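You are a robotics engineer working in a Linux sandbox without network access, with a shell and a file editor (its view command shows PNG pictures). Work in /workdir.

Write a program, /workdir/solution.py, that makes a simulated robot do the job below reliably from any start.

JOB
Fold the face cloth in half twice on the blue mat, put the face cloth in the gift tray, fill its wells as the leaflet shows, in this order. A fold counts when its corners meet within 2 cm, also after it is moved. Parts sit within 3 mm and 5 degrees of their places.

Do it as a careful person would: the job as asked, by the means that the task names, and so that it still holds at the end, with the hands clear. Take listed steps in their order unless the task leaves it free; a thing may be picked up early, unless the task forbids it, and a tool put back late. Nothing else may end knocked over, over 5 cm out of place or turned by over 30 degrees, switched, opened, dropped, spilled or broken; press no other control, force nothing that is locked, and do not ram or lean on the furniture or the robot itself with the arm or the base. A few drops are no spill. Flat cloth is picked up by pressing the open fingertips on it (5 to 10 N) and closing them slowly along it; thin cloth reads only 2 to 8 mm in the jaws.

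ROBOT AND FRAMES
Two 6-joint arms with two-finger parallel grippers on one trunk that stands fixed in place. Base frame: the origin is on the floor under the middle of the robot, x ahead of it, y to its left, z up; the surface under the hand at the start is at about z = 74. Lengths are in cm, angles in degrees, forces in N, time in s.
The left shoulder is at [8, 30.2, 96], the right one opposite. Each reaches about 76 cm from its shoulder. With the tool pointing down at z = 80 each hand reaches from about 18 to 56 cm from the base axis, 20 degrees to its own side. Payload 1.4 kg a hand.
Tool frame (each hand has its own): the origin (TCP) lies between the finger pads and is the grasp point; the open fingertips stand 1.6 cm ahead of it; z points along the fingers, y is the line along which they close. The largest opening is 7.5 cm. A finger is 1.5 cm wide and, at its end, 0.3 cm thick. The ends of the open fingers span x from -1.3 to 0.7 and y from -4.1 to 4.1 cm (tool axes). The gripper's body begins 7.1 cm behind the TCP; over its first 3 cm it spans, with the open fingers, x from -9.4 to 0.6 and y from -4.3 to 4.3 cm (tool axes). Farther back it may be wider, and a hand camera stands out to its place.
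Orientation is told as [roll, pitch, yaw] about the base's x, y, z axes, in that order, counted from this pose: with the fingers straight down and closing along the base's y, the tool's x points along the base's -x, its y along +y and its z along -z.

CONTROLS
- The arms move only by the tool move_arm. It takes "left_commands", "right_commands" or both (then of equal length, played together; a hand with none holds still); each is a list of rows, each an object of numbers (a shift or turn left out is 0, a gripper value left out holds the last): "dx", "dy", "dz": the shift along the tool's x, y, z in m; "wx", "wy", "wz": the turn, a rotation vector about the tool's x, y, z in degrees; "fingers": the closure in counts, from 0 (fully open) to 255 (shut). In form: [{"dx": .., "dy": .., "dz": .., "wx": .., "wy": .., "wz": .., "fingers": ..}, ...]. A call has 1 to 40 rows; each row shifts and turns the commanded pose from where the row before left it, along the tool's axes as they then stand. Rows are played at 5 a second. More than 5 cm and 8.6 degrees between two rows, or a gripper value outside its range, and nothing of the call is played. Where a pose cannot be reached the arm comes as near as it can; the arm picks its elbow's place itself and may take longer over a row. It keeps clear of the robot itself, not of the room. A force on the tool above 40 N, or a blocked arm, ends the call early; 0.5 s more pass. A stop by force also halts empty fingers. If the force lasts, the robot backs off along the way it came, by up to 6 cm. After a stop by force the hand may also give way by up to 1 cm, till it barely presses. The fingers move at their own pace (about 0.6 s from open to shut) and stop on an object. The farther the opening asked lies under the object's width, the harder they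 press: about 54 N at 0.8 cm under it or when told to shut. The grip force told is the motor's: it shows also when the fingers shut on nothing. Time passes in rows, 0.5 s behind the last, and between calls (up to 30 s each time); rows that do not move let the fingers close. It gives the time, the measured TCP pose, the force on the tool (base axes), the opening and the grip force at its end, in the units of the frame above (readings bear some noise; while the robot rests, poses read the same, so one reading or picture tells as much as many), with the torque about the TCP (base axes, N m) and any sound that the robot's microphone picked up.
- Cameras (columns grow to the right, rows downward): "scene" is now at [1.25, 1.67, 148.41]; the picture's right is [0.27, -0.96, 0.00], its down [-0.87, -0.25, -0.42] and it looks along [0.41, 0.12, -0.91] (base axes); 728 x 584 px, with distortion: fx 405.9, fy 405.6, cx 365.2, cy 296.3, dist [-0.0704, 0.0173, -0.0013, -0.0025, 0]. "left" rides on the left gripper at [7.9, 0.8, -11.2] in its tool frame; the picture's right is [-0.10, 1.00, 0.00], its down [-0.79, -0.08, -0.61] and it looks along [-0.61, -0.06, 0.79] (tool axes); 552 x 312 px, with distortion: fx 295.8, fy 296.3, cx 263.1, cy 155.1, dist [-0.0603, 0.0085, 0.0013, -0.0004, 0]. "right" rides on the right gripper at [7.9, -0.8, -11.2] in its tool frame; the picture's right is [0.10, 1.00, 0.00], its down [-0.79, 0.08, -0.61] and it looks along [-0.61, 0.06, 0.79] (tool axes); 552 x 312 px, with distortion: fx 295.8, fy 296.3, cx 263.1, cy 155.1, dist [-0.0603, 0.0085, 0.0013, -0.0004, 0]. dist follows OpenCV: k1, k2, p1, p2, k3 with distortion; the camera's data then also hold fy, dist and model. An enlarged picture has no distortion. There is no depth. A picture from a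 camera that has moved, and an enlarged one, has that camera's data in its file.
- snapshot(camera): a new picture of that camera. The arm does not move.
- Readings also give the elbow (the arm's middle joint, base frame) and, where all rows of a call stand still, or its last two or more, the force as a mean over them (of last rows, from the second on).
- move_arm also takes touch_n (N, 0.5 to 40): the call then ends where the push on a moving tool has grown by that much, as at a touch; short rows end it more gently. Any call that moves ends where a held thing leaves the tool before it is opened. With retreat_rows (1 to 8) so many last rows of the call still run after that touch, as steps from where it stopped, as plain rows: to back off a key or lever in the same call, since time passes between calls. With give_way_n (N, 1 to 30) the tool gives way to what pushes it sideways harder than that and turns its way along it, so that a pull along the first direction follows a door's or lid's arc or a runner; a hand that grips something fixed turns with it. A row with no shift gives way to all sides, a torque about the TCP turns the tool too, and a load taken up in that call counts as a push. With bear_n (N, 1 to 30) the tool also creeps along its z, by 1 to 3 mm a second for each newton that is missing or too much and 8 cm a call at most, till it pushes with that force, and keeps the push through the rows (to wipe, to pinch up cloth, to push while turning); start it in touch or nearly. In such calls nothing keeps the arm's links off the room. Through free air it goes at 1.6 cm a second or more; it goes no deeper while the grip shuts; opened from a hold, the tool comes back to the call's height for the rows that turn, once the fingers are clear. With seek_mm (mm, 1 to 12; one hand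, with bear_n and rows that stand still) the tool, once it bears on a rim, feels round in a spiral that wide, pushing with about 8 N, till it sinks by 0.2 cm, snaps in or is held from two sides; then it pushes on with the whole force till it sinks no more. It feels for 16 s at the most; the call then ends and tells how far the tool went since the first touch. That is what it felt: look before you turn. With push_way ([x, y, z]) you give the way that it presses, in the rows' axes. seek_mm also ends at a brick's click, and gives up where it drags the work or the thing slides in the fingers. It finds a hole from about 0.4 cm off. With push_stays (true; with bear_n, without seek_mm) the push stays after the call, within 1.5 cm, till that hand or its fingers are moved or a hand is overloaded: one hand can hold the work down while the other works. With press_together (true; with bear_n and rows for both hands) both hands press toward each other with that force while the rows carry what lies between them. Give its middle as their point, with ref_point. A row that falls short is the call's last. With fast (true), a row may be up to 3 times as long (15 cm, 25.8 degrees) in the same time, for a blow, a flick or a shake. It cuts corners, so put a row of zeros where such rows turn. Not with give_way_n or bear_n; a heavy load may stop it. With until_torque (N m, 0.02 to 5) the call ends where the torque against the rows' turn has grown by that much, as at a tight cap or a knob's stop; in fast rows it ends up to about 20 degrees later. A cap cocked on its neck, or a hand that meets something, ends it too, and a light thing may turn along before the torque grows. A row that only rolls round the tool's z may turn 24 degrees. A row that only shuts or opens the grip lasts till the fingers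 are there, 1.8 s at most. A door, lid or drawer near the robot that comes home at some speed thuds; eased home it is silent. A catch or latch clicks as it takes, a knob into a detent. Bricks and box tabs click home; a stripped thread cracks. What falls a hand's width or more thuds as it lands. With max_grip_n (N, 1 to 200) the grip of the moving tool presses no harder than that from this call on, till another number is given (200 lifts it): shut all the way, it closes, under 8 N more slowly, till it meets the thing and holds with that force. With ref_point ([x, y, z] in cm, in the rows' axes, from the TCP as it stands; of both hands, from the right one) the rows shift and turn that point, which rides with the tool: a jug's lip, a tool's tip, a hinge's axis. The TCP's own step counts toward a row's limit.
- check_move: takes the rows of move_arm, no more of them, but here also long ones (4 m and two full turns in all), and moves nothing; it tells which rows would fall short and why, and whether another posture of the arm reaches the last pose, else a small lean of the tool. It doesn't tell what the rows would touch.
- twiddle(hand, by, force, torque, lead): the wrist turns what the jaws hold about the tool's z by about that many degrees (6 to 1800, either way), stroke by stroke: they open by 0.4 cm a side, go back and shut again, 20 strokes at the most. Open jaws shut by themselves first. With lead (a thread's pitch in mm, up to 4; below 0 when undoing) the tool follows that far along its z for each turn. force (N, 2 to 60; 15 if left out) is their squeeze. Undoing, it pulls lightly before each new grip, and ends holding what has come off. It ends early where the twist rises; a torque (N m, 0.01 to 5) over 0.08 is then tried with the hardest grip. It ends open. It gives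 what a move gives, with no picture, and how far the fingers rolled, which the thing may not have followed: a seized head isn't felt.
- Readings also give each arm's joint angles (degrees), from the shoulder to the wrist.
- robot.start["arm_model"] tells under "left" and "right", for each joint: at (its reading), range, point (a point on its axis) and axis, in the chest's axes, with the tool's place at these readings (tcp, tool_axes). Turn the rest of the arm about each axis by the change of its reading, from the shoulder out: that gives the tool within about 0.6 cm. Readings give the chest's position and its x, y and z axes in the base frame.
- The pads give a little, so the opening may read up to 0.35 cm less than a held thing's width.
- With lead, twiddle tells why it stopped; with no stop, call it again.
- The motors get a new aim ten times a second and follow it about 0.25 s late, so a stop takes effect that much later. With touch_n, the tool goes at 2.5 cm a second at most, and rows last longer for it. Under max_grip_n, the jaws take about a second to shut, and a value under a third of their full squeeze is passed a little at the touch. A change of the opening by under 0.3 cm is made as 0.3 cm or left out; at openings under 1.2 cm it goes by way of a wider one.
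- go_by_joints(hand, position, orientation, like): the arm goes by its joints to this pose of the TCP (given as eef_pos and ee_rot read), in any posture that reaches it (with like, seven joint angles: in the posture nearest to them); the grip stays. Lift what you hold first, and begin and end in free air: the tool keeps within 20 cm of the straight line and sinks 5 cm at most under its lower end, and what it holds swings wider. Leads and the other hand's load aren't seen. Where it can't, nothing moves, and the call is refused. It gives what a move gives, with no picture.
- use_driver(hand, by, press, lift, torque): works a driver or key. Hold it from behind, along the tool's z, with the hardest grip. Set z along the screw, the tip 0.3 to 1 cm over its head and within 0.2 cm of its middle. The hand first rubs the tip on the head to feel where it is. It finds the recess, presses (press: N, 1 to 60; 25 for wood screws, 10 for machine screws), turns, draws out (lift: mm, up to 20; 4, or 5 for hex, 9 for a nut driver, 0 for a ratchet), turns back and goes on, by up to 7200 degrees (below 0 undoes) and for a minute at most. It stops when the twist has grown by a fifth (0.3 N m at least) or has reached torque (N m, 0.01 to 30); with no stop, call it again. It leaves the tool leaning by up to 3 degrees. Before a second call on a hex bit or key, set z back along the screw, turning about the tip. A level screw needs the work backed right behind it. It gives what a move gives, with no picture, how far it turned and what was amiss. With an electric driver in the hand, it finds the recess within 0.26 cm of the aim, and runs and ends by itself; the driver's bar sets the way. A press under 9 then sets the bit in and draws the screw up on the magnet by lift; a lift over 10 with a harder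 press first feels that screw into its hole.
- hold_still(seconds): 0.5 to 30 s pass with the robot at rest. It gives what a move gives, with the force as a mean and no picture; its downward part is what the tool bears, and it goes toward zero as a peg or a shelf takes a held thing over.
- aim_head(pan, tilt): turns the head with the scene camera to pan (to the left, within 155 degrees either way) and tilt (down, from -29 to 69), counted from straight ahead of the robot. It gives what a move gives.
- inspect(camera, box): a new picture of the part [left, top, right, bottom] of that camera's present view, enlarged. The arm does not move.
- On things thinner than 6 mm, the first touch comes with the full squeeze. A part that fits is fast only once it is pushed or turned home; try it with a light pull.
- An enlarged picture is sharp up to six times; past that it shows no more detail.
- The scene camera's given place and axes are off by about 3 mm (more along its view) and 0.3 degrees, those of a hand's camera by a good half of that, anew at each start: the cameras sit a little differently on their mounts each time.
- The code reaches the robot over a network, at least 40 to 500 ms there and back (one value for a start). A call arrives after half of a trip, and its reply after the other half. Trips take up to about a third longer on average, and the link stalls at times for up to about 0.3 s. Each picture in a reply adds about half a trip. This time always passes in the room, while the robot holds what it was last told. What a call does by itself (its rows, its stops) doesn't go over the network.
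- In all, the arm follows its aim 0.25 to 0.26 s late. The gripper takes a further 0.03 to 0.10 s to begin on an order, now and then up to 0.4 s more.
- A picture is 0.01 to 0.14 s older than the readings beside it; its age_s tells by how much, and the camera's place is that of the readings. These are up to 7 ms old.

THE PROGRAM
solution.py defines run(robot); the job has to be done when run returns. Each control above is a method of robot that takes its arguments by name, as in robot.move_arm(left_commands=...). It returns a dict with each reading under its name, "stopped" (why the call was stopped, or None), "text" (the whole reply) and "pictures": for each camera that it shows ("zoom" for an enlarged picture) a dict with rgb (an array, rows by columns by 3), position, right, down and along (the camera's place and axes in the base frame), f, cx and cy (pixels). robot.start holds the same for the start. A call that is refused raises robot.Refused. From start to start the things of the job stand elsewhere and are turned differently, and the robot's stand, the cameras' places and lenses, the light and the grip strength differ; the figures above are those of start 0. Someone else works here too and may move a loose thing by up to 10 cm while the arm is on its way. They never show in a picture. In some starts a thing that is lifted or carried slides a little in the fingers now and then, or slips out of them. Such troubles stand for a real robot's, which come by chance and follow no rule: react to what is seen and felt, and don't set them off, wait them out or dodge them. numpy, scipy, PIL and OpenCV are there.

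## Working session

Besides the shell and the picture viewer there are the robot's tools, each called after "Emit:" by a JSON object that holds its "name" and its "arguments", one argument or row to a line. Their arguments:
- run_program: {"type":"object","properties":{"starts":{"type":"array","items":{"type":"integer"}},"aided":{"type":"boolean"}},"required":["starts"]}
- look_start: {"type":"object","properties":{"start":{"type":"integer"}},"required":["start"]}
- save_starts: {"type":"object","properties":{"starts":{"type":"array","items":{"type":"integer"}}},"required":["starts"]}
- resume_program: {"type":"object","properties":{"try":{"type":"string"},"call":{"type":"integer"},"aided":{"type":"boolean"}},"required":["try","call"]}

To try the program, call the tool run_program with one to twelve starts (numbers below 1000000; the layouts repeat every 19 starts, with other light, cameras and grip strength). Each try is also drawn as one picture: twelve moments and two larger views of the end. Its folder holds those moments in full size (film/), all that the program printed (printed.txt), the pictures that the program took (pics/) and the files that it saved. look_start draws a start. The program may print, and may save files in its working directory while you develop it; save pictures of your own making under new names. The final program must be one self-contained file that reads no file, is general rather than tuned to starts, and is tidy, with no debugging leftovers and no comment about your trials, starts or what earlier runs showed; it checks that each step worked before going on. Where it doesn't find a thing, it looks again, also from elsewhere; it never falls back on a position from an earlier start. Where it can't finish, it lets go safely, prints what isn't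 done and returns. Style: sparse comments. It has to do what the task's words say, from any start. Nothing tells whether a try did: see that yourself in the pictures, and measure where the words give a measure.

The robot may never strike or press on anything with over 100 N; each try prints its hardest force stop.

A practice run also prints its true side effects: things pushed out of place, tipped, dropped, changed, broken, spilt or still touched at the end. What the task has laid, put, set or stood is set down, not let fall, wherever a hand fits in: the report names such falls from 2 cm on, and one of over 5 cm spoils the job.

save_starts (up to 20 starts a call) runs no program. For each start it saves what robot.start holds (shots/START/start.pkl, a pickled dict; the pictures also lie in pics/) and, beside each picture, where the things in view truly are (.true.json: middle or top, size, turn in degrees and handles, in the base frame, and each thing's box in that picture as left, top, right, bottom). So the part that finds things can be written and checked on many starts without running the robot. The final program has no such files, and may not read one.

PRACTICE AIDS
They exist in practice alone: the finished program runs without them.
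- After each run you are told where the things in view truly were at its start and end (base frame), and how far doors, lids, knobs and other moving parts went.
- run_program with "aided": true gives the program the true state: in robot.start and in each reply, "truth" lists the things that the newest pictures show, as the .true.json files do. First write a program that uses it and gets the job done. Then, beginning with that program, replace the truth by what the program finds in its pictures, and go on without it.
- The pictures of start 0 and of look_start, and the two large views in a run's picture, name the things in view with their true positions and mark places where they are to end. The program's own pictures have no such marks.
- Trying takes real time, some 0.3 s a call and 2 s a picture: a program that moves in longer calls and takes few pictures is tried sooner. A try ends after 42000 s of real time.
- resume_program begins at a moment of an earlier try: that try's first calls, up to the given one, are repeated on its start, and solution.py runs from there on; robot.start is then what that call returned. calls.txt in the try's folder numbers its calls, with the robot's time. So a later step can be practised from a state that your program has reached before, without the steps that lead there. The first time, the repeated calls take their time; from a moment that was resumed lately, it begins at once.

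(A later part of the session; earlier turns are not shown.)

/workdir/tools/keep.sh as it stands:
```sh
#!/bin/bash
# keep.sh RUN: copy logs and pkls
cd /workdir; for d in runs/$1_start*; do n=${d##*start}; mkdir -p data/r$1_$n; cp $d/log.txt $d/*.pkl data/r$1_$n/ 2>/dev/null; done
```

Emit:
{"name": "run_program", "arguments": {
  "starts": [468,469,470,471,472,473,474,475,476,478,481,486],
  "aided": true
}}

```text
start 468: the program ran to its end; ended at 375 s after 217 calls; force stops 0; side effects: none; picture: runs/048_start468/film.png
truly, at the start (base frame, cm): face cloth middle [40.4, 30.4, 76.3], its own corners [[40.1, 38.1, 74.3], [35.7, 29.2, 74.3], [44.3, 16.9, 74.3], [46.4, 39.0, 74.5]], 31% lying open; blue mat top [62.2, 32.0, 74.0], turned 90.0 degrees; gift tray top [36.2, 0.3, 74.5], turned 95.0 degrees; gift tray middle [42.7, 0.8, 75.4], turned -85.0 degrees; bath oil bottle middle [53.3, 60.9, 78.7], turned 32.0 degrees; balm tin middle [53.8, 47.2, 75.4], turned -156.0 degrees; bath fizzer middle [31.9, 69.5, 76.1], turned -31.0 degrees; lilac soap middle [45.7, 70.8, 77.2], turned 24.0 degrees; nail brush middle [40.9, 48.1, 75.7], turned -12.0 degrees; goods board middle [47.0, 66.5, 74.4], turned -83.0 degrees
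truly, at the end (base frame, cm): face cloth middle [36.6, -0.3, 76.2], its own corners [[30.3, -6.3, 77.6], [31.4, -6.5, 74.9], [30.9, -8.0, 76.5], [30.7, -7.4, 77.2]], 25% lying open; blue mat top [62.2, 32.0, 74.0], turned 90.0 degrees; gift tray top [36.2, 0.3, 74.5], turned 95.0 degrees; gift tray middle [42.7, 0.8, 75.4], turned -85.0 degrees; bath oil bottle middle [53.3, 60.9, 78.7], turned 32.0 degrees; balm tin middle [53.8, 47.2, 75.4], turned -156.0 degrees; bath fizzer middle [31.9, 69.5, 76.1], turned -31.0 degrees; lilac soap middle [45.7, 70.8, 77.2], turned 24.0 degrees; nail brush middle [40.9, 48.1, 75.7], turned -12.0 degrees; teal t-shirt middle [47.2, -69.0, 76.2], its own corners (two of the hem, then the upper outer ends) [[42.1, -71.3, 74.3], [47.6, -68.4, 74.2], [50.4, -75.2, 74.1], [42.8, -57.5, 74.1]], the middle of its top edge [51.7, -65.5, 74.2], 22% lying open
Trying again, as the left fingers did not catch the cloth well.

start 469: the program ran to its end; ended at 312 s after 169 calls; force stops 0; side effects: none; picture: runs/048_start469/film.png
truly, at the start (base frame, cm): face cloth middle [38.1, 2.6, 76.1], its own corners [[40.6, 9.7, 74.6], [32.6, 3.9, 74.3], [35.4, -9.6, 77.2], [47.4, 8.7, 74.4]], 33% lying open; blue mat top [52.2, 12.0, 74.0], turned 90.0 degrees; gift tray top [28.7, -19.6, 74.5], turned 88.0 degrees; gift tray middle [35.2, -19.8, 75.4], turned -92.0 degrees; bath oil bottle middle [29.7, 30.3, 75.6], turned -2.0 degrees; balm tin middle [32.9, 27.0, 75.4], turned -143.0 degrees; bath fizzer middle [44.6, 52.6, 76.5], turned 172.0 degrees; nail brush middle [42.6, 45.2, 76.6], turned 162.0 degrees; goods board middle [33.0, 45.3, 74.4], turned -94.0 degrees
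truly, at the end (base frame, cm): face cloth middle [29.1, -20.8, 75.8], its own corners [[35.3, -27.1, 76.6], [34.9, -27.5, 74.8], [36.1, -26.8, 75.4], [35.5, -27.3, 76.1]], 26% lying open; blue mat top [52.2, 12.0, 74.0], turned 90.0 degrees; gift tray top [28.7, -19.6, 74.5], turned 88.0 degrees; gift tray middle [35.2, -19.8, 75.4], turned -92.0 degrees; bath oil bottle middle [29.7, 30.3, 75.6], turned -2.0 degrees; balm tin middle [32.9, 27.0, 75.4], turned -143.0 degrees; bath fizzer middle [44.6, 52.6, 76.5], turned 172.0 degrees; lilac soap middle [15.5, 55.6, 75.2], turned -86.0 degrees; nail brush middle [42.6, 45.2, 76.6], turned 162.0 degrees

start 470: the program ran to its end; ended at 312 s after 164 calls; force stops 0; side effects: none; picture: runs/048_start470/film.png
truly, at the start (base frame, cm): face cloth middle [40.7, 14.9, 76.1], its own corners [[43.8, 22.1, 74.5], [35.3, 16.6, 74.3], [37.4, 1.2, 74.3], [50.2, 19.7, 74.4]], 34% lying open; blue mat top [52.2, 17.0, 74.0], turned 90.0 degrees; gift tray top [29.1, -18.8, 74.5], turned 90.0 degrees; gift tray middle [35.6, -18.7, 75.4], turned -90.0 degrees; bath oil bottle middle [36.1, 50.5, 78.7], turned -37.0 degrees; balm tin middle [38.3, 34.9, 75.9], turned 85.0 degrees; bath fizzer middle [31.2, 57.5, 76.5], turned -31.0 degrees; lilac soap middle [43.5, 58.6, 75.2], turned -30.0 degrees; nail brush middle [25.9, 37.6, 76.3], turned 70.0 degrees; goods board middle [34.7, 47.5, 74.4], turned -106.0 degrees
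truly, at the end (base frame, cm): face cloth middle [29.5, -19.8, 76.1], its own corners [[35.7, -26.0, 77.3], [36.1, -24.8, 75.0], [37.4, -24.9, 76.8], [36.0, -25.8, 76.7]], 25% lying open; blue mat top [52.2, 17.0, 74.0], turned 90.0 degrees; gift tray top [29.1, -18.8, 74.5], turned 90.0 degrees; gift tray middle [35.6, -18.7, 75.4], turned -90.0 degrees; bath oil bottle middle [36.1, 50.5, 78.7], turned -37.0 degrees; balm tin middle [38.3, 34.9, 75.9], turned 85.0 degrees; bath fizzer middle [31.2, 57.5, 76.5], turned -31.0 degrees; lilac soap middle [43.5, 58.6, 75.2], turned -30.0 degrees; nail brush middle [25.9, 37.6, 76.3], turned 70.0 degrees

start 471: the program ran to its end; ended at 340 s after 189 calls; force stops 0; side effects: none; picture: runs/048_start471/film.png
truly, at the start (base frame, cm): face cloth middle [32.1, 27.2, 76.2], its own corners [[36.8, 32.5, 74.6], [27.0, 29.7, 74.3], [26.6, 14.2, 74.3], [42.4, 30.4, 74.4]], 33% lying open; blue mat top [52.2, 27.0, 74.0], turned 90.0 degrees; gift tray top [30.3, -6.2, 74.5], turned 88.0 degrees; gift tray middle [36.8, -6.4, 75.4], turned -92.0 degrees; bath oil bottle middle [43.2, 43.4, 77.8], turned 32.0 degrees; balm tin middle [24.0, 53.2, 76.3], turned -88.0 degrees; bath fizzer middle [26.1, 66.4, 76.5], turned 53.0 degrees; lilac soap middle [45.5, 62.4, 77.2], turned 78.0 degrees; nail brush middle [38.9, 51.6, 76.6], turned -37.0 degrees; goods board middle [32.9, 58.5, 74.4], turned -88.0 degrees
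truly, at the end (base frame, cm): face cloth middle [29.9, -6.5, 75.8], its own corners [[23.0, -12.0, 76.5], [23.0, -11.9, 74.8], [23.6, -12.9, 75.3], [23.0, -13.2, 75.8]], 26% lying open; blue mat top [52.2, 27.0, 74.0], turned 90.0 degrees; gift tray top [30.3, -6.2, 74.5], turned 88.0 degrees; gift tray middle [36.8, -6.4, 75.4], turned -92.0 degrees; bath oil bottle middle [43.2, 43.4, 77.8], turned 32.0 degrees; balm tin middle [24.0, 53.2, 76.3], turned -88.0 degrees; bath fizzer middle [26.1, 66.4, 76.5], turned 53.0 degrees; lilac soap middle [45.5, 62.4, 77.2], turned 78.0 degrees; nail brush middle [38.9, 51.6, 76.6], turned -37.0 degrees; teal t-shirt middle [37.2, -74.0, 76.2], its own corners (two of the hem, then the upper outer ends) [[32.2, -76.3, 74.3], [37.6, -73.4, 74.2], [40.5, -80.2, 74.1], [32.8, -62.5, 74.1]], the middle of its top edge [41.7, -70.5, 74.2], 22% lying open
Trying again, as the left fingers did not catch the cloth well.

start 472: the program ran to its end; ended at 288 s after 157 calls; force stops 0; side effects: none; picture: runs/048_start472/film.png
truly, at the start (base frame, cm): face cloth middle [34.6, 18.7, 76.3], its own corners [[35.7, 26.1, 74.6], [29.8, 18.2, 74.3], [36.5, 4.6, 74.3], [41.9, 26.3, 74.4]], 31% lying open; blue mat top [52.2, 17.0, 74.0], turned 90.0 degrees; gift tray top [26.8, -15.3, 74.5], turned 94.0 degrees; gift tray middle [33.3, -14.8, 75.4], turned -86.0 degrees; bath oil bottle middle [36.0, 32.5, 77.8], turned -102.0 degrees; balm tin middle [28.3, 32.9, 75.4], turned -1.0 degrees; bath fizzer middle [18.6, 51.9, 76.5], turned 138.0 degrees; lilac soap middle [26.0, 55.2, 77.2], turned 159.0 degrees; nail brush middle [43.2, 37.1, 76.3], turned -54.0 degrees; goods board middle [31.5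, 48.8, 74.4], turned -90.0 degrees
truly, at the end (base frame, cm): face cloth middle [27.1, -16.3, 75.7], its own corners [[20.4, -21.9, 76.5], [20.9, -22.6, 74.8], [20.3, -23.0, 75.4], [20.9, -23.4, 76.0]], 27% lying open; blue mat top [52.2, 17.0, 74.0], turned 90.0 degrees; gift tray top [26.8, -15.3, 74.5], turned 94.0 degrees; gift tray middle [33.3, -14.8, 75.4], turned -86.0 degrees; bath oil bottle middle [35.9, 32.7, 77.8], turned -102.0 degrees; balm tin middle [28.3, 32.9, 75.4], turned -1.0 degrees; bath fizzer middle [18.6, 51.9, 76.5], turned 138.0 degrees; lilac soap middle [26.0, 55.2, 77.2], turned 159.0 degrees; nail brush middle [43.2, 37.1, 76.3], turned -54.0 degrees

start 473: the program ran to its end; ended at 303 s after 166 calls; force stops 0; side effects: none; picture: runs/048_start473/film.png
truly, at the start (base frame, cm): face cloth middle [36.9, 30.5, 76.2], its own corners [[37.7, 38.4, 74.3], [31.8, 30.2, 74.3], [37.8, 16.3, 74.3], [45.7, 37.4, 74.4]], 33% lying open; blue mat top [52.2, 27.0, 74.0], turned 90.0 degrees; gift tray top [26.8, -3.8, 74.5], turned 77.0 degrees; gift tray middle [33.2, -5.3, 75.4], turned -103.0 degrees; bath oil bottle middle [28.2, 43.5, 77.8], turned -30.0 degrees; balm tin middle [37.8, 44.8, 75.4], turned -28.0 degrees; lilac soap middle [35.9, 64.0, 77.2], turned -123.0 degrees; nail brush middle [33.9, 54.8, 76.6], turned 46.0 degrees; goods board middle [33.0, 60.0, 74.4], turned -90.0 degrees
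truly, at the end (base frame, cm): face cloth middle [26.3, -5.2, 76.0], its own corners [[30.9, -13.0, 77.0], [31.0, -12.1, 74.9], [32.1, -12.2, 75.7], [32.1, -13.0, 76.3]], 25% lying open; blue mat top [52.2, 27.0, 74.0], turned 90.0 degrees; gift tray top [26.8, -3.8, 74.5], turned 77.0 degrees; gift tray middle [33.2, -5.3, 75.4], turned -103.0 degrees; bath oil bottle middle [28.2, 43.5, 77.8], turned -30.0 degrees; balm tin middle [37.8, 44.8, 75.4], turned -28.0 degrees; bath fizzer middle [25.2, 70.7, 76.1], turned -118.0 degrees; lilac soap middle [35.9, 64.0, 77.2], turned -123.0 degrees; nail brush middle [33.9, 54.8, 76.6], turned 46.0 degrees; teal t-shirt middle [37.2, -74.0, 76.2], its own corners (two of the hem, then the upper outer ends) [[32.2, -76.3, 74.3], [37.6, -73.4, 74.2], [40.5, -80.2, 74.1], [32.8, -62.5, 74.1]], the middle of its top edge [41.7, -70.5, 74.2], 22% lying open

start 474: the program ran to its end; ended at 331 s after 160 calls; force stops 0; side effects: none; picture: runs/048_start474/film.png
truly, at the start (base frame, cm): face cloth middle [42.5, 12.4, 76.4], its own corners [[42.9, 20.1, 74.4], [38.2, 11.6, 74.3], [45.6, -1.2, 74.3], [49.3, 20.3, 74.4]], 31% lying open; blue mat top [52.2, 17.0, 74.0], turned 90.0 degrees; gift tray top [29.3, -10.7, 74.5], turned 77.0 degrees; gift tray middle [35.6, -12.1, 75.4], turned -103.0 degrees; bath oil bottle middle [40.2, 32.9, 77.8], turned -117.0 degrees; balm tin middle [43.2, 39.1, 75.9], turned 92.0 degrees; bath fizzer middle [18.3, 55.4, 76.1], turned 65.0 degrees; lilac soap middle [47.5, 58.2, 77.0], turned -136.0 degrees; nail brush middle [36.6, 49.2, 76.6], turned 7.0 degrees; goods board middle [33.0, 50.0, 74.4], turned -90.0 degrees
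truly, at the end (base frame, cm): face cloth middle [29.4, -9.3, 76.0], its own corners [[24.8, -1.5, 76.5], [25.0, -1.6, 74.8], [23.9, -2.2, 75.2], [24.0, -1.4, 75.8]], 25% lying open; blue mat top [52.2, 17.0, 74.0], turned 90.0 degrees; gift tray top [29.3, -10.7, 74.5], turned 77.0 degrees; gift tray middle [35.6, -12.1, 75.4], turned -103.0 degrees; bath oil bottle middle [39.9, 33.2, 77.8], turned -117.0 degrees; balm tin middle [43.2, 39.1, 75.9], turned 92.0 degrees; bath fizzer middle [18.3, 55.4, 76.1], turned 65.0 degrees; lilac soap middle [47.5, 58.2, 77.0], turned -136.0 degrees; nail brush middle [36.6, 49.2, 76.6], turned 7.0 degrees

start 475: the program ran to its end; ended at 335 s after 166 calls; force stops 0; side effects: none; picture: runs/048_start475/film.png
truly, at the start (base frame, cm): face cloth middle [45.6, 27.1, 76.1], its own corners [[46.9, 34.5, 74.4], [40.1, 27.3, 74.3], [44.8, 13.0, 74.3], [54.4, 34.1, 74.4]], 34% lying open; blue mat top [57.2, 22.0, 74.0], turned 90.0 degrees; gift tray top [37.0, -9.7, 74.5], turned 95.0 degrees; gift tray middle [43.5, -9.1, 75.4], turned -85.0 degrees; bath oil bottle middle [40.7, 49.9, 78.7], turned -36.0 degrees; balm tin middle [43.1, 42.6, 75.4], turned 86.0 degrees; bath fizzer middle [44.4, 63.6, 76.5], turned 33.0 degrees; lilac soap middle [51.5, 64.0, 77.2], turned -8.0 degrees; nail brush middle [48.8, 44.1, 76.2], turned -83.0 degrees; goods board middle [40.9, 57.4, 74.4], turned -93.0 degrees
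truly, at the end (base frame, cm): face cloth middle [43.6, -15.9, 75.7], its own corners [[37.6, -22.2, 76.6], [37.4, -22.0, 74.8], [37.7, -23.0, 75.4], [37.5, -23.2, 75.9]], 26% lying open; blue mat top [57.2, 22.0, 74.0], turned 90.0 degrees; gift tray top [43.7, -15.6, 74.5], turned 94.0 degrees; gift tray middle [50.1, -15.1, 75.4], turned -86.0 degrees; bath oil bottle middle [40.7, 49.9, 78.7], turned -36.0 degrees; balm tin middle [43.1, 42.6, 75.4], turned 86.0 degrees; bath fizzer middle [44.4, 63.6, 76.5], turned 33.0 degrees; lilac soap middle [51.5, 64.0, 77.2], turned -8.0 degrees; nail brush middle [48.8, 44.1, 76.2], turned -83.0 degrees; teal t-shirt middle [42.2, -79.0, 76.2], its own corners (two of the hem, then the upper outer ends) [[37.1, -81.3, 74.3], [42.6, -78.4, 74.2], [45.4, -85.2, 74.1], [37.8, -67.5, 74.1]], the middle of its top edge [46.7, -75.5, 74.2], 22% lying open
Trying again, as the tray was moved.

start 476: the program ran to its end; ended at 286 s after 143 calls; force stops 0; side effects: none; picture: runs/048_start476/film.png
truly, at the start (base frame, cm): face cloth middle [34.3, 17.5, 76.2], its own corners [[35.4, 25.1, 74.8], [28.9, 17.5, 74.3], [34.0, 3.3, 74.3], [42.2, 24.9, 74.4]], 33% lying open; blue mat top [52.2, 22.0, 74.0], turned 90.0 degrees; gift tray top [28.3, -13.9, 74.5], turned 93.0 degrees; gift tray middle [34.8, -13.6, 75.4], turned -87.0 degrees; bath oil bottle middle [30.9, 39.8, 77.8], turned 45.0 degrees; balm tin middle [29.3, 50.2, 76.3], turned 160.0 degrees; bath fizzer middle [21.6, 63.4, 76.5], turned 139.0 degrees; lilac soap middle [44.6, 64.3, 77.2], turned 126.0 degrees; nail brush middle [42.6, 43.8, 76.4], turned 56.0 degrees; goods board middle [33.0, 55.0, 74.4], turned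 -90.0 degrees
truly, at the end (base frame, cm): face cloth middle [28.7, -14.6, 75.8], its own corners [[34.6, -21.1, 77.2], [34.6, -20.5, 74.8], [35.5, -20.7, 75.4], [36.1, -21.0, 76.0]], 26% lying open; blue mat top [52.2, 22.0, 74.0], turned 90.0 degrees; gift tray top [28.3, -13.9, 74.5], turned 93.0 degrees; gift tray middle [34.8, -13.6, 75.4], turned -87.0 degrees; bath oil bottle middle [30.9, 39.8, 77.8], turned 45.0 degrees; balm tin middle [29.3, 50.2, 76.3], turned 160.0 degrees; bath fizzer middle [21.6, 63.4, 76.5], turned 139.0 degrees; lilac soap middle [44.6, 64.3, 77.2], turned 126.0 degrees; nail brush middle [42.6, 43.8, 76.4], turned 56.0 degrees; teal t-shirt middle [37.2, -79.0, 76.2], its own corners (two of the hem, then the upper outer ends) [[32.1, -81.3, 74.3], [37.6, -78.4, 74.2], [40.4, -85.2, 74.1], [32.8, -67.5, 74.1]], the middle of its top edge [41.7, -75.5, 74.2], 22% lying open

start 478: the program ran to its end; ended at 266 s after 166 calls; force stops 0; side effects: none; picture: runs/048_start478/film.png
truly, at the start (base frame, cm): face cloth middle [38.0, 17.7, 76.2], its own corners [[41.5, 24.7, 74.3], [33.3, 19.3, 74.3], [34.2, 3.9, 74.3], [48.1, 21.7, 74.5]], 33% lying open; blue mat top [52.2, 17.0, 74.0], turned 90.0 degrees; gift tray top [31.8, -14.4, 74.5], turned 75.0 degrees; gift tray middle [38.1, -16.0, 75.4], turned -105.0 degrees; bath oil bottle middle [28.8, 32.2, 77.8], turned -138.0 degrees; balm tin middle [24.7, 39.6, 76.0], turned 166.0 degrees; bath fizzer middle [33.1, 61.0, 76.1], turned 176.0 degrees; lilac soap middle [45.6, 55.7, 77.2], turned -45.0 degrees; nail brush middle [37.7, 32.6, 75.7], turned -44.0 degrees; goods board middle [33.0, 50.0, 74.4], turned -90.0 degrees
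truly, at the end (base frame, cm): face cloth middle [31.2, -14.3, 76.5], its own corners [[24.6, -18.2, 79.0], [24.9, -19.5, 75.3], [23.5, -19.9, 77.7], [23.5, -19.8, 78.5]], 22% lying open; blue mat top [52.2, 17.0, 74.0], turned 90.0 degrees; gift tray top [31.8, -14.4, 74.5], turned 75.0 degrees; gift tray middle [38.1, -16.0, 75.4], turned -105.0 degrees; bath oil bottle middle [28.8, 32.2, 77.8], turned -138.0 degrees; balm tin middle [24.7, 39.6, 76.0], turned 166.0 degrees; bath fizzer middle [33.1, 61.0, 76.1], turned 176.0 degrees; lilac soap middle [45.6, 55.7, 77.2], turned -45.0 degrees; nail brush middle [37.7, 32.6, 75.7], turned -44.0 degrees

start 481: the program ran to its end; ended at 245 s after 152 calls; force stops 0; side effects: none; picture: runs/048_start481/film.png
truly, at the start (base frame, cm): face cloth middle [38.9, 13.5, 76.2], its own corners [[39.0, 21.3, 74.7], [33.6, 13.0, 74.3], [41.7, -0.3, 74.3], [46.5, 21.3, 74.5]], 33% lying open; blue mat top [52.2, 12.0, 74.0], turned 90.0 degrees; gift tray top [30.9, -19.9, 74.5], turned 79.0 degrees; gift tray middle [37.2, -21.2, 75.4], turned -101.0 degrees; bath oil bottle middle [32.7, 29.2, 77.8], turned 142.0 degrees; balm tin middle [43.3, 27.7, 75.4], turned -120.0 degrees; bath fizzer middle [25.2, 49.8, 76.5], turned -57.0 degrees; lilac soap middle [39.6, 53.9, 77.2], turned -158.0 degrees; nail brush middle [43.2, 45.7, 76.6], turned 8.0 degrees; goods board middle [37.8, 46.6, 74.4], turned -83.0 degrees; gift set leaflet middle [73.3, 14.3, 87.3], turned -87.0 degrees
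truly, at the end (base frame, cm): face cloth middle [34.5, 1.6, 75.2], its own corners [[27.8, -3.8, 76.4], [27.8, -4.4, 74.5], [27.8, -5.6, 75.1], [28.4, -5.7, 75.8]], 27% lying open; blue mat top [52.2, 12.0, 74.0], turned 90.0 degrees; gift tray top [30.9, -19.9, 74.5], turned 79.0 degrees; gift tray middle [37.2, -21.2, 75.4], turned -101.0 degrees; bath oil bottle middle [32.7, 29.2, 77.8], turned 142.0 degrees; balm tin middle [43.3, 27.7, 75.4], turned -120.0 degrees; bath fizzer middle [25.2, 49.8, 76.5], turned -57.0 degrees; lilac soap middle [39.6, 53.9, 77.2], turned -158.0 degrees; nail brush middle [43.2, 45.7, 76.6], turned 8.0 degrees
Trying again, as left hand out of reach, approached as far as the arm can.
Trying again, as the folded cloth does not lie square.
Trying again, as the folded cloth does not lie square.
Trying again, as the folded cloth does not lie square.
Trying again, as the folded cloth does not lie square.
Trying again, as the folded cloth does not lie square.
Trying again, as the folded cloth does not lie square.
Trying again, as the folded cloth does not lie square.
Trying again, as the folded cloth does not lie square.
Mishap('the folded cloth does not lie square')

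start 486: the program ran to its end; ended at 292 s after 158 calls; force stops 0; side effects: none; picture: runs/048_start486/film.png
truly, at the start (base frame, cm): face cloth middle [38.2, 19.2, 76.2], its own corners [[37.5, 26.8, 74.3], [33.0, 17.9, 74.3], [42.8, 5.6, 74.3], [44.3, 28.1, 74.5]], 33% lying open; blue mat top [52.2, 17.0, 74.0], turned 90.0 degrees; gift tray top [26.0, -17.1, 74.5], turned 87.0 degrees; gift tray middle [32.5, -17.3, 75.4], turned -93.0 degrees; bath oil bottle middle [44.3, 44.1, 78.7], turned -103.0 degrees; balm tin middle [29.5, 42.0, 76.3], turned 19.0 degrees; bath fizzer middle [22.0, 57.6, 76.5], turned 40.0 degrees; lilac soap middle [44.4, 57.4, 77.2], turned 151.0 degrees; nail brush middle [44.8, 32.7, 75.7], turned 145.0 degrees; goods board middle [32.7, 49.1, 74.4], turned -88.0 degrees
truly, at the end (base frame, cm): face cloth middle [26.5, -18.4, 76.0], its own corners [[32.6, -24.7, 77.3], [32.5, -25.1, 74.8], [33.3, -24.8, 76.0], [33.8, -24.2, 77.0]], 26% lying open; blue mat top [52.2, 17.0, 74.0], turned 90.0 degrees; gift tray top [26.0, -17.1, 74.5], turned 87.0 degrees; gift tray middle [32.5, -17.3, 75.4], turned -93.0 degrees; bath oil bottle middle [44.3, 44.1, 78.7], turned -103.0 degrees; balm tin middle [29.5, 42.0, 76.3], turned 19.0 degrees; bath fizzer middle [22.0, 57.6, 76.5], turned 40.0 degrees; lilac soap middle [44.4, 57.4, 77.2], turned 151.0 degrees; nail brush middle [44.8, 32.7, 75.7], turned 145.0 degrees
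```

```bash
cd /workdir && tools/keep.sh 048; python3 tools/t76.py 048 | cut -c1-170; python3 tools/t141.py 048; python3 tools/t132.py 048
```

```text
048_468  1 one [ 0.4  1.7 -0.1  1.9] mat [0.2 1.6 0.1 1.  0.1 0.4] 1.6 d [-0.8 -0.2 -0.8 -0.2 -1.2 -0.7] 1.8  left 0 0 held 1.38 50
048_469  1 one [ 0.4  1.  -0.2  2.2] mat [0.1 1.  0.  0.4 0.3 0.2] 1.0 d [0.6 0.2 0.2 0.2 0.1 0.2] 1.4  right 0 0 held 1.20 133
048_470  1 one [ 1.   1.4 -0.1  2. ] mat [ 0.5  1.5 -0.1  0.3 -0.1 -0.1] 1.7 d [-0.6 -0.2 -0.9 -0.4 -1.1 -0.3] 2.0  right 0 0 held 1.39 135
048_471  1 one [ 0.9  1.  -0.   1.9] mat [ 0.6  1.  -0.1  1.2  0.1 -0.1] 1.3 d [ 0.1 -0.   0.2  0.1 -0.1  0.2] 1.3  left 0 0 held 1.39 43
048_472  1 one [-0.2  0.8 -0.2  1.1] mat [-0.6  0.8  0.3  1.2  0.1 -0.1] 1.3 d [ 0.  -0.4 -0.4 -0.4 -0.6 -0.6] 1.6  left 0 -15 held 1.40 49
048_473  1 one [ 0.7  0.9 -0.3  1.4] mat [ 0.2  0.9 -0.5  0.7 -0.5 -0.5] 1.6 d [-0.1  0.2 -0.1  0.6 -0.4  0.6] 1.4  left 2 0 held 1.30 122
048_474  1 one [ 0.8  0.9 -0.3  1.5] mat [ 0.2  1.  -0.3  0.8 -0.1  0. ] 1.0 d [ 0.6 -0.   0.4  0.2  0.   0.2] 1.3  left 0 0 held 1.43 302
048_475  1 one [ 0.7  1.6 -0.3  1.8] mat [0.4 1.5 0.4 1.7 0.7 0.7] 1.7 d [-0.1 -0.5 -0.4 -0.5 -0.5 -0.5] 1.2  right 0 0 held 1.40 49
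048_476  1 one [ 0.6  1.3 -0.2  1.6] mat [ 0.1  1.2 -0.3  1.9  0.5  0.2] 1.9 d [-0.3 -0.3 -0.3 -0.4 -1.1 -0.2] 1.6  right 0 0 held 1.25 138
048_478  1 one [ 0.9  1.9 -1.   1.9] mat [0.7 1.9 0.7 2.1 2.2 0.3] 2.3 d [-2.  -1.1 -2.  -1.4 -2.8 -1.5] 2.0  right 0 0 held 1.36 31
/workdir/data/r048_481 IndexError('list index out of range')
048_486  1 one [0.3 1.  0.1 1. ] mat [-0.2  0.9  0.2  1.4  0.   0. ] 1.4 d [ 0.6 -0.1  0.8 -0.1  0.4  0.1] 1.6  right 0 0 held 1.24 133
one [ 0.58  1.21 -0.24  1.66] [0.35 0.35 0.26 0.37]
mat [0.19 1.2  0.04 1.16 0.31 0.09] [0.36 0.34 0.33 0.56 0.68 0.3 ]
d [-0.19 -0.23 -0.32 -0.22 -0.66 -0.23] [0.72 0.35 0.71 0.5  0.85 0.55]
now [0.44 0.35 1.82]
static lead, moving lead, aside, end shift, end run [-0.33 -0.31  0.02  0.22 -0.04] [0.39 0.31 1.73]
0.1 048_471 side  1 n1 open 1.41 1.41 1.39 1.39 1.39 held 1.39 rise 0.8 hang [-2.5  0.4]  bottom [-0.0 -0.1]  rest 0.1  mat 1.3 tray 1.3 ['left', '0', '0']
0.4 048_474 side  1 n2 open 1.53 1.53 1.51 1.51 1.51 held 1.43 rise 1.4 hang [-1.1  1.0]  bottom [-0.3 -0.1]  rest 0.3  mat 1.0 tray 1.3 ['left', '0', '0']
0.4 048_469 side  1 n1 open 1.32 1.32 1.29 1.29 1.20 held 1.20 rise -0.1 hang [-5.1 -0.9]  bottom [-0.3 -0.2]  rest 0.3  mat 1.0 tray 1.4 ['right', '0', '0']
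0.5 048_473 side  1 n2 open 1.40 1.38 1.38 1.38 1.30 held 1.30 rise -0.1 hang [-3.7  0.7]  bottom [ 0.2 -0.5]  rest 0.3  mat 1.6 tray 1.4 ['left', '2', '0']
0.6 048_472 side  1 n2 open 1.43 1.43 1.40 1.40 1.40 held 1.40 rise 1.8 hang [-1.0  0.8]  bottom [ 0.3  0.5]  rest 0.3  mat 1.3 tray 1.6 ['left', '0', '-15']
0.6 048_486 side  1 n2 open 1.36 1.33 1.30 1.30 1.24 held 1.24 rise 1.3 hang [-3.5 -1.9]  bottom [-0.6  0.1]  rest 0.2  mat 1.4 tray 1.6 ['right', '0', '0']
0.6 048_475 side  1 n1 open 1.40 1.40 1.40 1.40 1.40 held 1.40 rise 0.6 hang [-3.8 -0.6]  bottom [ 0.3  0.5]  rest 0.2  mat 1.7 tray 1.2 ['right', '0', '0']
0.7 048_476 side  1 n1 open 1.36 1.34 1.33 1.33 1.25 held 1.25 rise 0.0 hang [-4.7 -1.6]  bottom [ 0.6  0.3]  rest 0.5  mat 1.9 tray 1.6 ['right', '0', '0']
0.9 048_470 side  1 n2 open 1.46 1.46 1.44 1.43 1.43 held 1.39 rise 1.0 hang [-3.6 -1.3]  bottom [ 0.9  0.3]  rest 0.3  mat 1.7 tray 2.0 ['right', '0', '0']
1.0 048_468 side  1 n1 open 1.40 1.38 1.38 1.38 1.38 held 1.38 rise 0.0 hang [-2.9  1.0]  bottom [ 1.0  0.4]  rest 0.4  mat 1.6 tray 1.8 ['left', '0', '0']
2.6 048_478 side  1 n2 open 1.40 1.36 1.36 1.36 1.36 held 1.36 rise 0.5 hang [-4.6  0.1]  bottom [ 2.3  1.3]  rest 0.6  mat 2.3 tray 2.0 ['right', '0', '0']
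048_468 l z 76.2 Fz10  o1.40 dh [-0.3  0.4] c1 [-4.0  0.9  0.3] closed [-0.7 -0.4  0.0] [-0.2  0.5  1.3] [-0.2 -0.0  1.1] hang z [-2.9  0.0  0.5  1.0]
048_469 r z 76.9 Fz10  o1.32 dh [-0.1  0.3] c1 [-3.8 -0.0  0.4] closed [-0.4 -1.0 -0.1] [ 0.4  0.6  2.0] [ 0.5  0.4  1.6] hang z [-5.1 -2.2 -1.5 -0.9]
048_470 r z 76.9 Fz10  o1.27 dh [-0.2  0.8] c1 [-3.8  0.8  0.3] closed [-0.6 -0.6  0.0] [ 0.1  0.4  1.5] [ 0.2  0.6  1.1] hang z 
048_470 r z 76.8 Fz10  o1.46 dh [-0.2  0.8] c1 [-4.2  0.0  0.3] closed [-0.1 -0.1  1.0] [ 0.1  0.5  1.8] [ 0.1  1.3  1.3] hang z [-3.6 -1.9 -1.4 -1.3]
048_471 l z 76.8 Fz10  o1.41 dh [-0.2 -0.2] c1 [-4.4  1.1  0.3] closed [-0.7 -1.0  0.8] [-0.2 -0.3  1.9] [-0.1 -0.1  1.0] hang z [-2.5 -0.2  0.4  0.4]
048_472 l z 76.6 Fz10  o1.31 dh [-0.3 -0.4] c1 [-3.8  0.3  0.3] closed [-0.6 -0.0  1.0] [ 0.1 -0.0  2.0] [-0.0 -0.3  1.7] hang z 
048_472 l z 76.6 Fz9  o1.43 dh [-0.4 -0.4] c1 [-4.0 -0.1  0.3] closed [-0.5 -0.5  1.8] [-0.5 -0.5  1.9] [-0.2 -0.2  1.4] hang z [-1.0 -0.3  0.5  0.8]
048_473 l z 76.8 Fz10  o1.19 dh [ 0.4 -0.1] c1 [-4.5  0.2  0.4] closed [ 0.0 -1.0  0.2] [ 0.6 -0.1  1.2] [ 0.6 -0.6  0.9] hang z 
048_473 l z 76.7 Fz11  o1.40 dh [ 0.3 -0.1] c1 [-4.3 -0.0  0.4] closed [-0.0 -1.3 -0.1] [ 0.3 -0.4  1.6] [ 0.3 -0.6  0.5] hang z [-3.7  0.2  0.8  0.7]
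048_474 l z 76.4 Fz11  o1.25 dh [-0.2  0.1] c1 [-4.7  0.8  0.4] closed [-0.7 -0.4  0.7] [ 0.0  0.6  1.6] [ 0.2  0.1  1.4] hang z 
048_474 l z 76.4 Fz11  o1.53 dh [-0.3 -0.1] c1 [-4.7  0.1  0.3] closed [-0.5  0.2  1.4] [-0.1 -0.4  1.7] [-0.1 -0.3  1.2] hang z [-1.1  0.2  0.7  1.0]
048_475 r z 76.6 Fz11  o1.40 dh [-0.2  0.1] c1 [-3.9  1.2  0.3] closed [-0.3 -1.4  0.6] [ 0.2  0.6  2.2] [ 0.1  0.4  1.9] hang z [-3.8 -1.6 -0.9 -0.6]
048_476 r z 76.9 Fz10  o1.36 dh [-0.1  0.6] c1 [-3.0  1.1  0.3] closed [-0.7 -0.6  0.0] [-0.2 -0.6  0.8] [-0.2  0.7  0.1] hang z [-4.7 -3.3 -2.1 -1.6]
048_478 r z 76.7 Fz9  o1.78 dh [-0.0  0.8] c1 [-4.0  1.1  0.5] closed [-0.3 -1.5  0.3] [ 0.3  0.4  2.5] [ 0.3  0.8  1.8] hang z 
048_478 r z 76.8 Fz11  o1.40 dh [-0.1  0.9] c1 [-4.8  0.5  0.4] closed [ 0.2 -1.5  0.5] [ 0.3  0.7  2.7] [ 0.3  1.4  2.1] hang z [-4.6 -1.4 -0.8  0.1]Traceback (most recent call last):
  File "/workdir/tools/t132.py", line 14, in <module>
    i=[k for k,l in enumerate(L) if '== fold_twice' in l][0]
      ~~~~~~~~~~~~~~~~~~~~~~~~~~~~~~~~~~~~~~~~~~~~~~~~~~~^^^
IndexError: list index out of range
```

```bash
cd /workdir && f=runs/048_start481/log.txt; a=$(grep -n "== fold_once" $f | head -1 | cut -d: -f1); sed -n "${a},\$p" $f | grep -v "wood" | cut -c1-260 | sed 's/Fz[-0-9]* //g' | head -70
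```

```text
 155/ 813 == fold_once [[28.2,23.0,74.3],[27.8,-4.3,74.5],[28.2,-5.5,76.0],[28.1,22.0,75.7]] o0.52 t76.0 1 2-1(0.4 -1.2) 3-0(-0.1 -1.0) max 1.3
 155/ 821 > quad
 155/ 829 < quad [[27.7 -5.6] [40.9 -5.4] [41.8 22.2] [28.2 22.5]]
 161/ 834    1r  l[-8.2 59.6 99. ] e[ 3 -1  0] o5.17 [[28.2,23.0,74.3],[27.8,-4.3,74.5],[28.2,-5.5,76.0],[28.1,22.0,75.7]] o0.52 t76.0
 166/ 845    22r  l[32.5 21.2 80. ] e[1 4 1] o5.17 [[28.2,23.0,74.3],[27.8,-4.3,74.5],[28.2,-5.5,76.0],[28.1,22.0,75.7]] o0.52 t76.0
 166/ 845 > unmoved
 166/ 847 < unmoved True
 166/ 847 > tray_moved
 166/ 851 < tray_moved False
 166/ 853     sighted left 0.73 [32.5 22.4 74. ] -92 lean 0
 166/ 853 > pinch
 168/ 855    1r  l[32.6 21.9 77.4] e[2 3 2] o5.17 [[28.2,23.0,74.3],[27.8,-4.3,74.5],[28.2,-5.5,76.0],[28.1,22.0,75.7]] o0.52 t76.0
 169/ 857    1r  l[32.4 21.7 77.1] e[ 0  1 -1] o5.17 [[28.2,23.0,74.3],[27.8,-4.3,74.5],[28.2,-5.5,76.0],[28.1,22.0,75.7]] o0.52 t76.0
 170/ 859    1r  l[32.4 21.6 77.1] e[-1  0 -1] o5.17 [[28.2,23.0,74.3],[27.8,-4.3,74.5],[28.2,-5.5,76.0],[28.1,22.0,75.7]] o0.52 t76.0
 171/ 861    1r  l[32.4 21.5 77.1] e[ 0  0 -1] o5.17 [[28.2,23.0,74.3],[27.8,-4.3,74.5],[28.2,-5.5,76.0],[28.1,22.0,75.7]] o0.52 t76.0
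 173/ 868    7r bear_n  l[32.4 21.5 76.7] e[0 0 0] o5.17 [[28.2,23.0,74.3],[27.8,-4.3,74.5],[28.2,-5.5,76.0],[28.1,22.0,75.7]] o0.52 t76.0
 175/ 887    7r bear_n  l[32.4 21.5 75.8] e[0 0 0] o5.13 [[28.2,23.0,74.3],[27.8,-4.3,74.5],[28.2,-5.5,76.0],[28.2,22.0,75.8]] o0.52 t76.0
 178/ 916    10r max_grip_n bear_n  l[32.3 19.3 75.9] e[0 0 0] o1.05 [[28.8,18.5,76.9],[27.8,-4.3,74.5],[28.2,-5.5,76.0],[29.2,17.5,77.5]] o0.47 t77.5
 179/ 928    1r  l[32.3 19.2 77. ] e[ 1 -1 -4] o0.99 [[28.4,19.7,77.1],[27.8,-4.3,74.5],[28.2,-5.5,76.0],[28.1,19.2,77.7]] o0.48 t77.7
 179/ 928 < pinch 1.05
 180/ 941    4r  l[32.2 15.2 79.6] e[-1 -3 -3] o0.99 [[28.3,16.7,79.7],[27.8,-4.3,74.5],[28.2,-5.5,76.0],[28.0,16.1,80.2]] o0.43 t80.2
 183/ 967    11r  l[32.4  0.5 82.1] e[ 2 -4  1] o0.92 [[28.2,0.0,81.7],[27.8,-4.3,74.5],[28.2,-5.5,76.0],[28.0,-0.9,82.1]] o0.27 t82.4
 183/ 969     onto_end 0.09
 185/ 982    4r  l[32.4 -2.3 79.5] e[ 3 -2  1] o0.92 [[28.2,-2.2,79.4],[27.8,-4.3,74.5],[28.1,-5.5,75.9],[28.0,-3.5,79.3]] o0.27 t80.9
 186/ 992    1r  l[32.  -1.9 79.4] e[-1  1 -1] o0.92 [[27.9,-1.9,79.2],[27.8,-4.3,74.5],[28.1,-5.5,75.9],[27.8,-3.4,79.0]] o0.27 t80.7
 187/1004    1r  l[32.1 -2.1 79.4] e[ 0 -1 -1] o0.92 [[27.9,-1.9,79.3],[27.8,-4.3,74.5],[28.1,-5.5,75.9],[27.8,-3.4,79.1]] o0.27 t80.8
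 187/1008 ## weave -1.27 1.84 [[27.9,-1.8,79.4],[27.8,-4.3,74.5],[28.1,-5.5,75.9],[27.8,-3.4,79.1]] o0.27 t80.8
 192/1073    16r  l[33.1 -4.4 79.1] e[  6 -10  -3] o0.92 [[28.9,-4.6,79.0],[27.8,-4.4,74.5],[28.0,-5.5,75.8],[28.8,-6.0,78.8]] o0.25 t81.1
 193/1088    1r  l[32.3 -3.2 79.1] e[-2  2 -3] o0.92 [[28.2,-4.0,78.8],[27.8,-4.4,74.5],[27.9,-5.5,75.7],[28.5,-5.8,78.4]] o0.25 t80.7
 194/1104    1r  l[32.4 -3.3 79.2] e[-1  1 -2] o0.92 [[28.2,-4.0,78.9],[27.8,-4.4,74.5],[27.9,-5.5,75.7],[28.5,-5.7,78.6]] o0.25 t80.7
 194/1108 ## weave -0.49 -0.14 [[28.2,-4.0,78.9],[27.8,-4.4,74.5],[27.9,-5.5,75.7],[28.5,-5.7,78.6]] o0.25 t80.7
 198/1172    17r  l[32.6 -2.3 80. ] e[0 0 0] o0.88 [[28.4,-2.1,80.1],[27.8,-4.4,74.5],[28.0,-5.5,75.8],[28.4,-3.6,79.9]] o0.27 t81.5
 198/1172 TEXT time: 197.9 | left_eef_pos: [32.3, -3.24, 79.75] | left_ee_rot: [21.0, -0.9, -1.7] | left_force: [-3.2, 5.7, -0.2] | left_ft_torque: [-0.19, -0.18, -0.02] | left_opening: 0.88 | left_gripper_force: 39.2 | left_joint angles: [52.4, 68.9, 0.0, 41.
 198/1172 PRINT Trying again, as left hand out of reach, approached as far as the arm can.
 198/1172 > back_off
 199/1182    1r  l[32.6 -2.3 80. ] e[0 0 0] o0.88 [[28.4,-2.1,80.0],[27.8,-4.4,74.5],[28.0,-5.5,75.8],[28.4,-3.6,79.9]] o0.27 t81.5
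 201/1201    1r  l[32.7 -2.3 79.9] e[ 1  0 -1] o4.01 [[27.8,-3.6,77.3],[27.8,-4.4,74.5],[28.0,-5.5,75.8],[28.6,-5.0,77.5]] o0.27 t78.7
 202/1210    3r  l[32.7 -2.3 79.9] e[0 0 0] o4.01 [[27.8,-3.6,77.3],[27.8,-4.4,74.5],[28.0,-5.5,75.8],[28.6,-5.0,77.5]] o0.27 t78.7
 202/1210 TEXT time: 201.6 | left_eef_pos: [32.38, -3.28, 79.66] | left_ee_rot: [20.9, -1.1, -1.7] | left_force: [1.3, -0.8, 0.1] | left_ft_torque: [-0.02, -0.07, 0.0] | left_opening: 4.01 | left_gripper_force: 0.0 | left_joint angles: [52.4, 68.9, 0.0, 41.9, 
 209/1248    34r  l[-8.3 59.8 99.2] e[2 1 2] o4.01 [[27.8,-3.8,76.4],[27.8,-4.4,74.5],[27.8,-5.6,75.1],[28.4,-5.7,75.8]] o0.27 t77.0
 209/1258 > quad
 209/1266 PRINT Trying again, as the folded cloth does not lie square.
 209/1266 > back_off
 209/1275 > quad
 209/1284 PRINT Trying again, as the folded cloth does not lie square.
 209/1284 > back_off
 209/1293 > quad
 209/1302 PRINT Trying again, as the folded cloth does not lie square.
 209/1302 > back_off
 209/1311 > quad
 209/1320 PRINT Trying again, as the folded cloth does not lie square.
 209/1320 > back_off
 209/1328 > quad
 209/1335 PRINT Trying again, as the folded cloth does not lie square.
 209/1335 > back_off
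 209/1343 > quad
 209/1351 PRINT Trying again, as the folded cloth does not lie square.
 209/1351 > back_off
 209/1359 > quad
 209/1367 PRINT Trying again, as the folded cloth does not lie square.
 209/1367 > back_off
 209/1374 > quad
 209/1381 PRINT Trying again, as the folded cloth does not lie square.
 209/1381 > back_off
 209/1390 > quad
 209/1397 Traceback (most recent call last):
  File "solution.py", line 2575, in run
    _run(robot)
    ~~~~^^^^^^^
  File "solution.py", line 2610, in _run
```

```bash
cd /workdir && wc -l src/*.py && cat tools/full.sh tools/build.sh
```

```text
   136 src/a_geom.py
    86 src/b_kin.py
   187 src/c_motion.py
   223 src/d_wood.py
    50 src/e_colour.py
   304 src/f_goods.py
   160 src/g_clothsee.py
    77 src/h_room.py
   259 src/i_worker.py
   499 src/j_cloth.py
   352 src/k_pack.py
    17 src/z_run.py
  2350 total
#!/bin/bash
# whole program + logging -> solution.py
cd /workdir; cat src/*.py exp/log.py exp/glog.py exp/full.py "$@" > solution.py; python3 -m py_compile solution.py && wc -l solution.py; python3 -m pyflakes solution.py 2>/dev/null | head
#!/bin/bash
# usage: build.sh files...   (concatenate into solution.py)
cd /workdir; cat "$@" > solution.py; python3 -m py_compile solution.py && wc -l solution.py
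```

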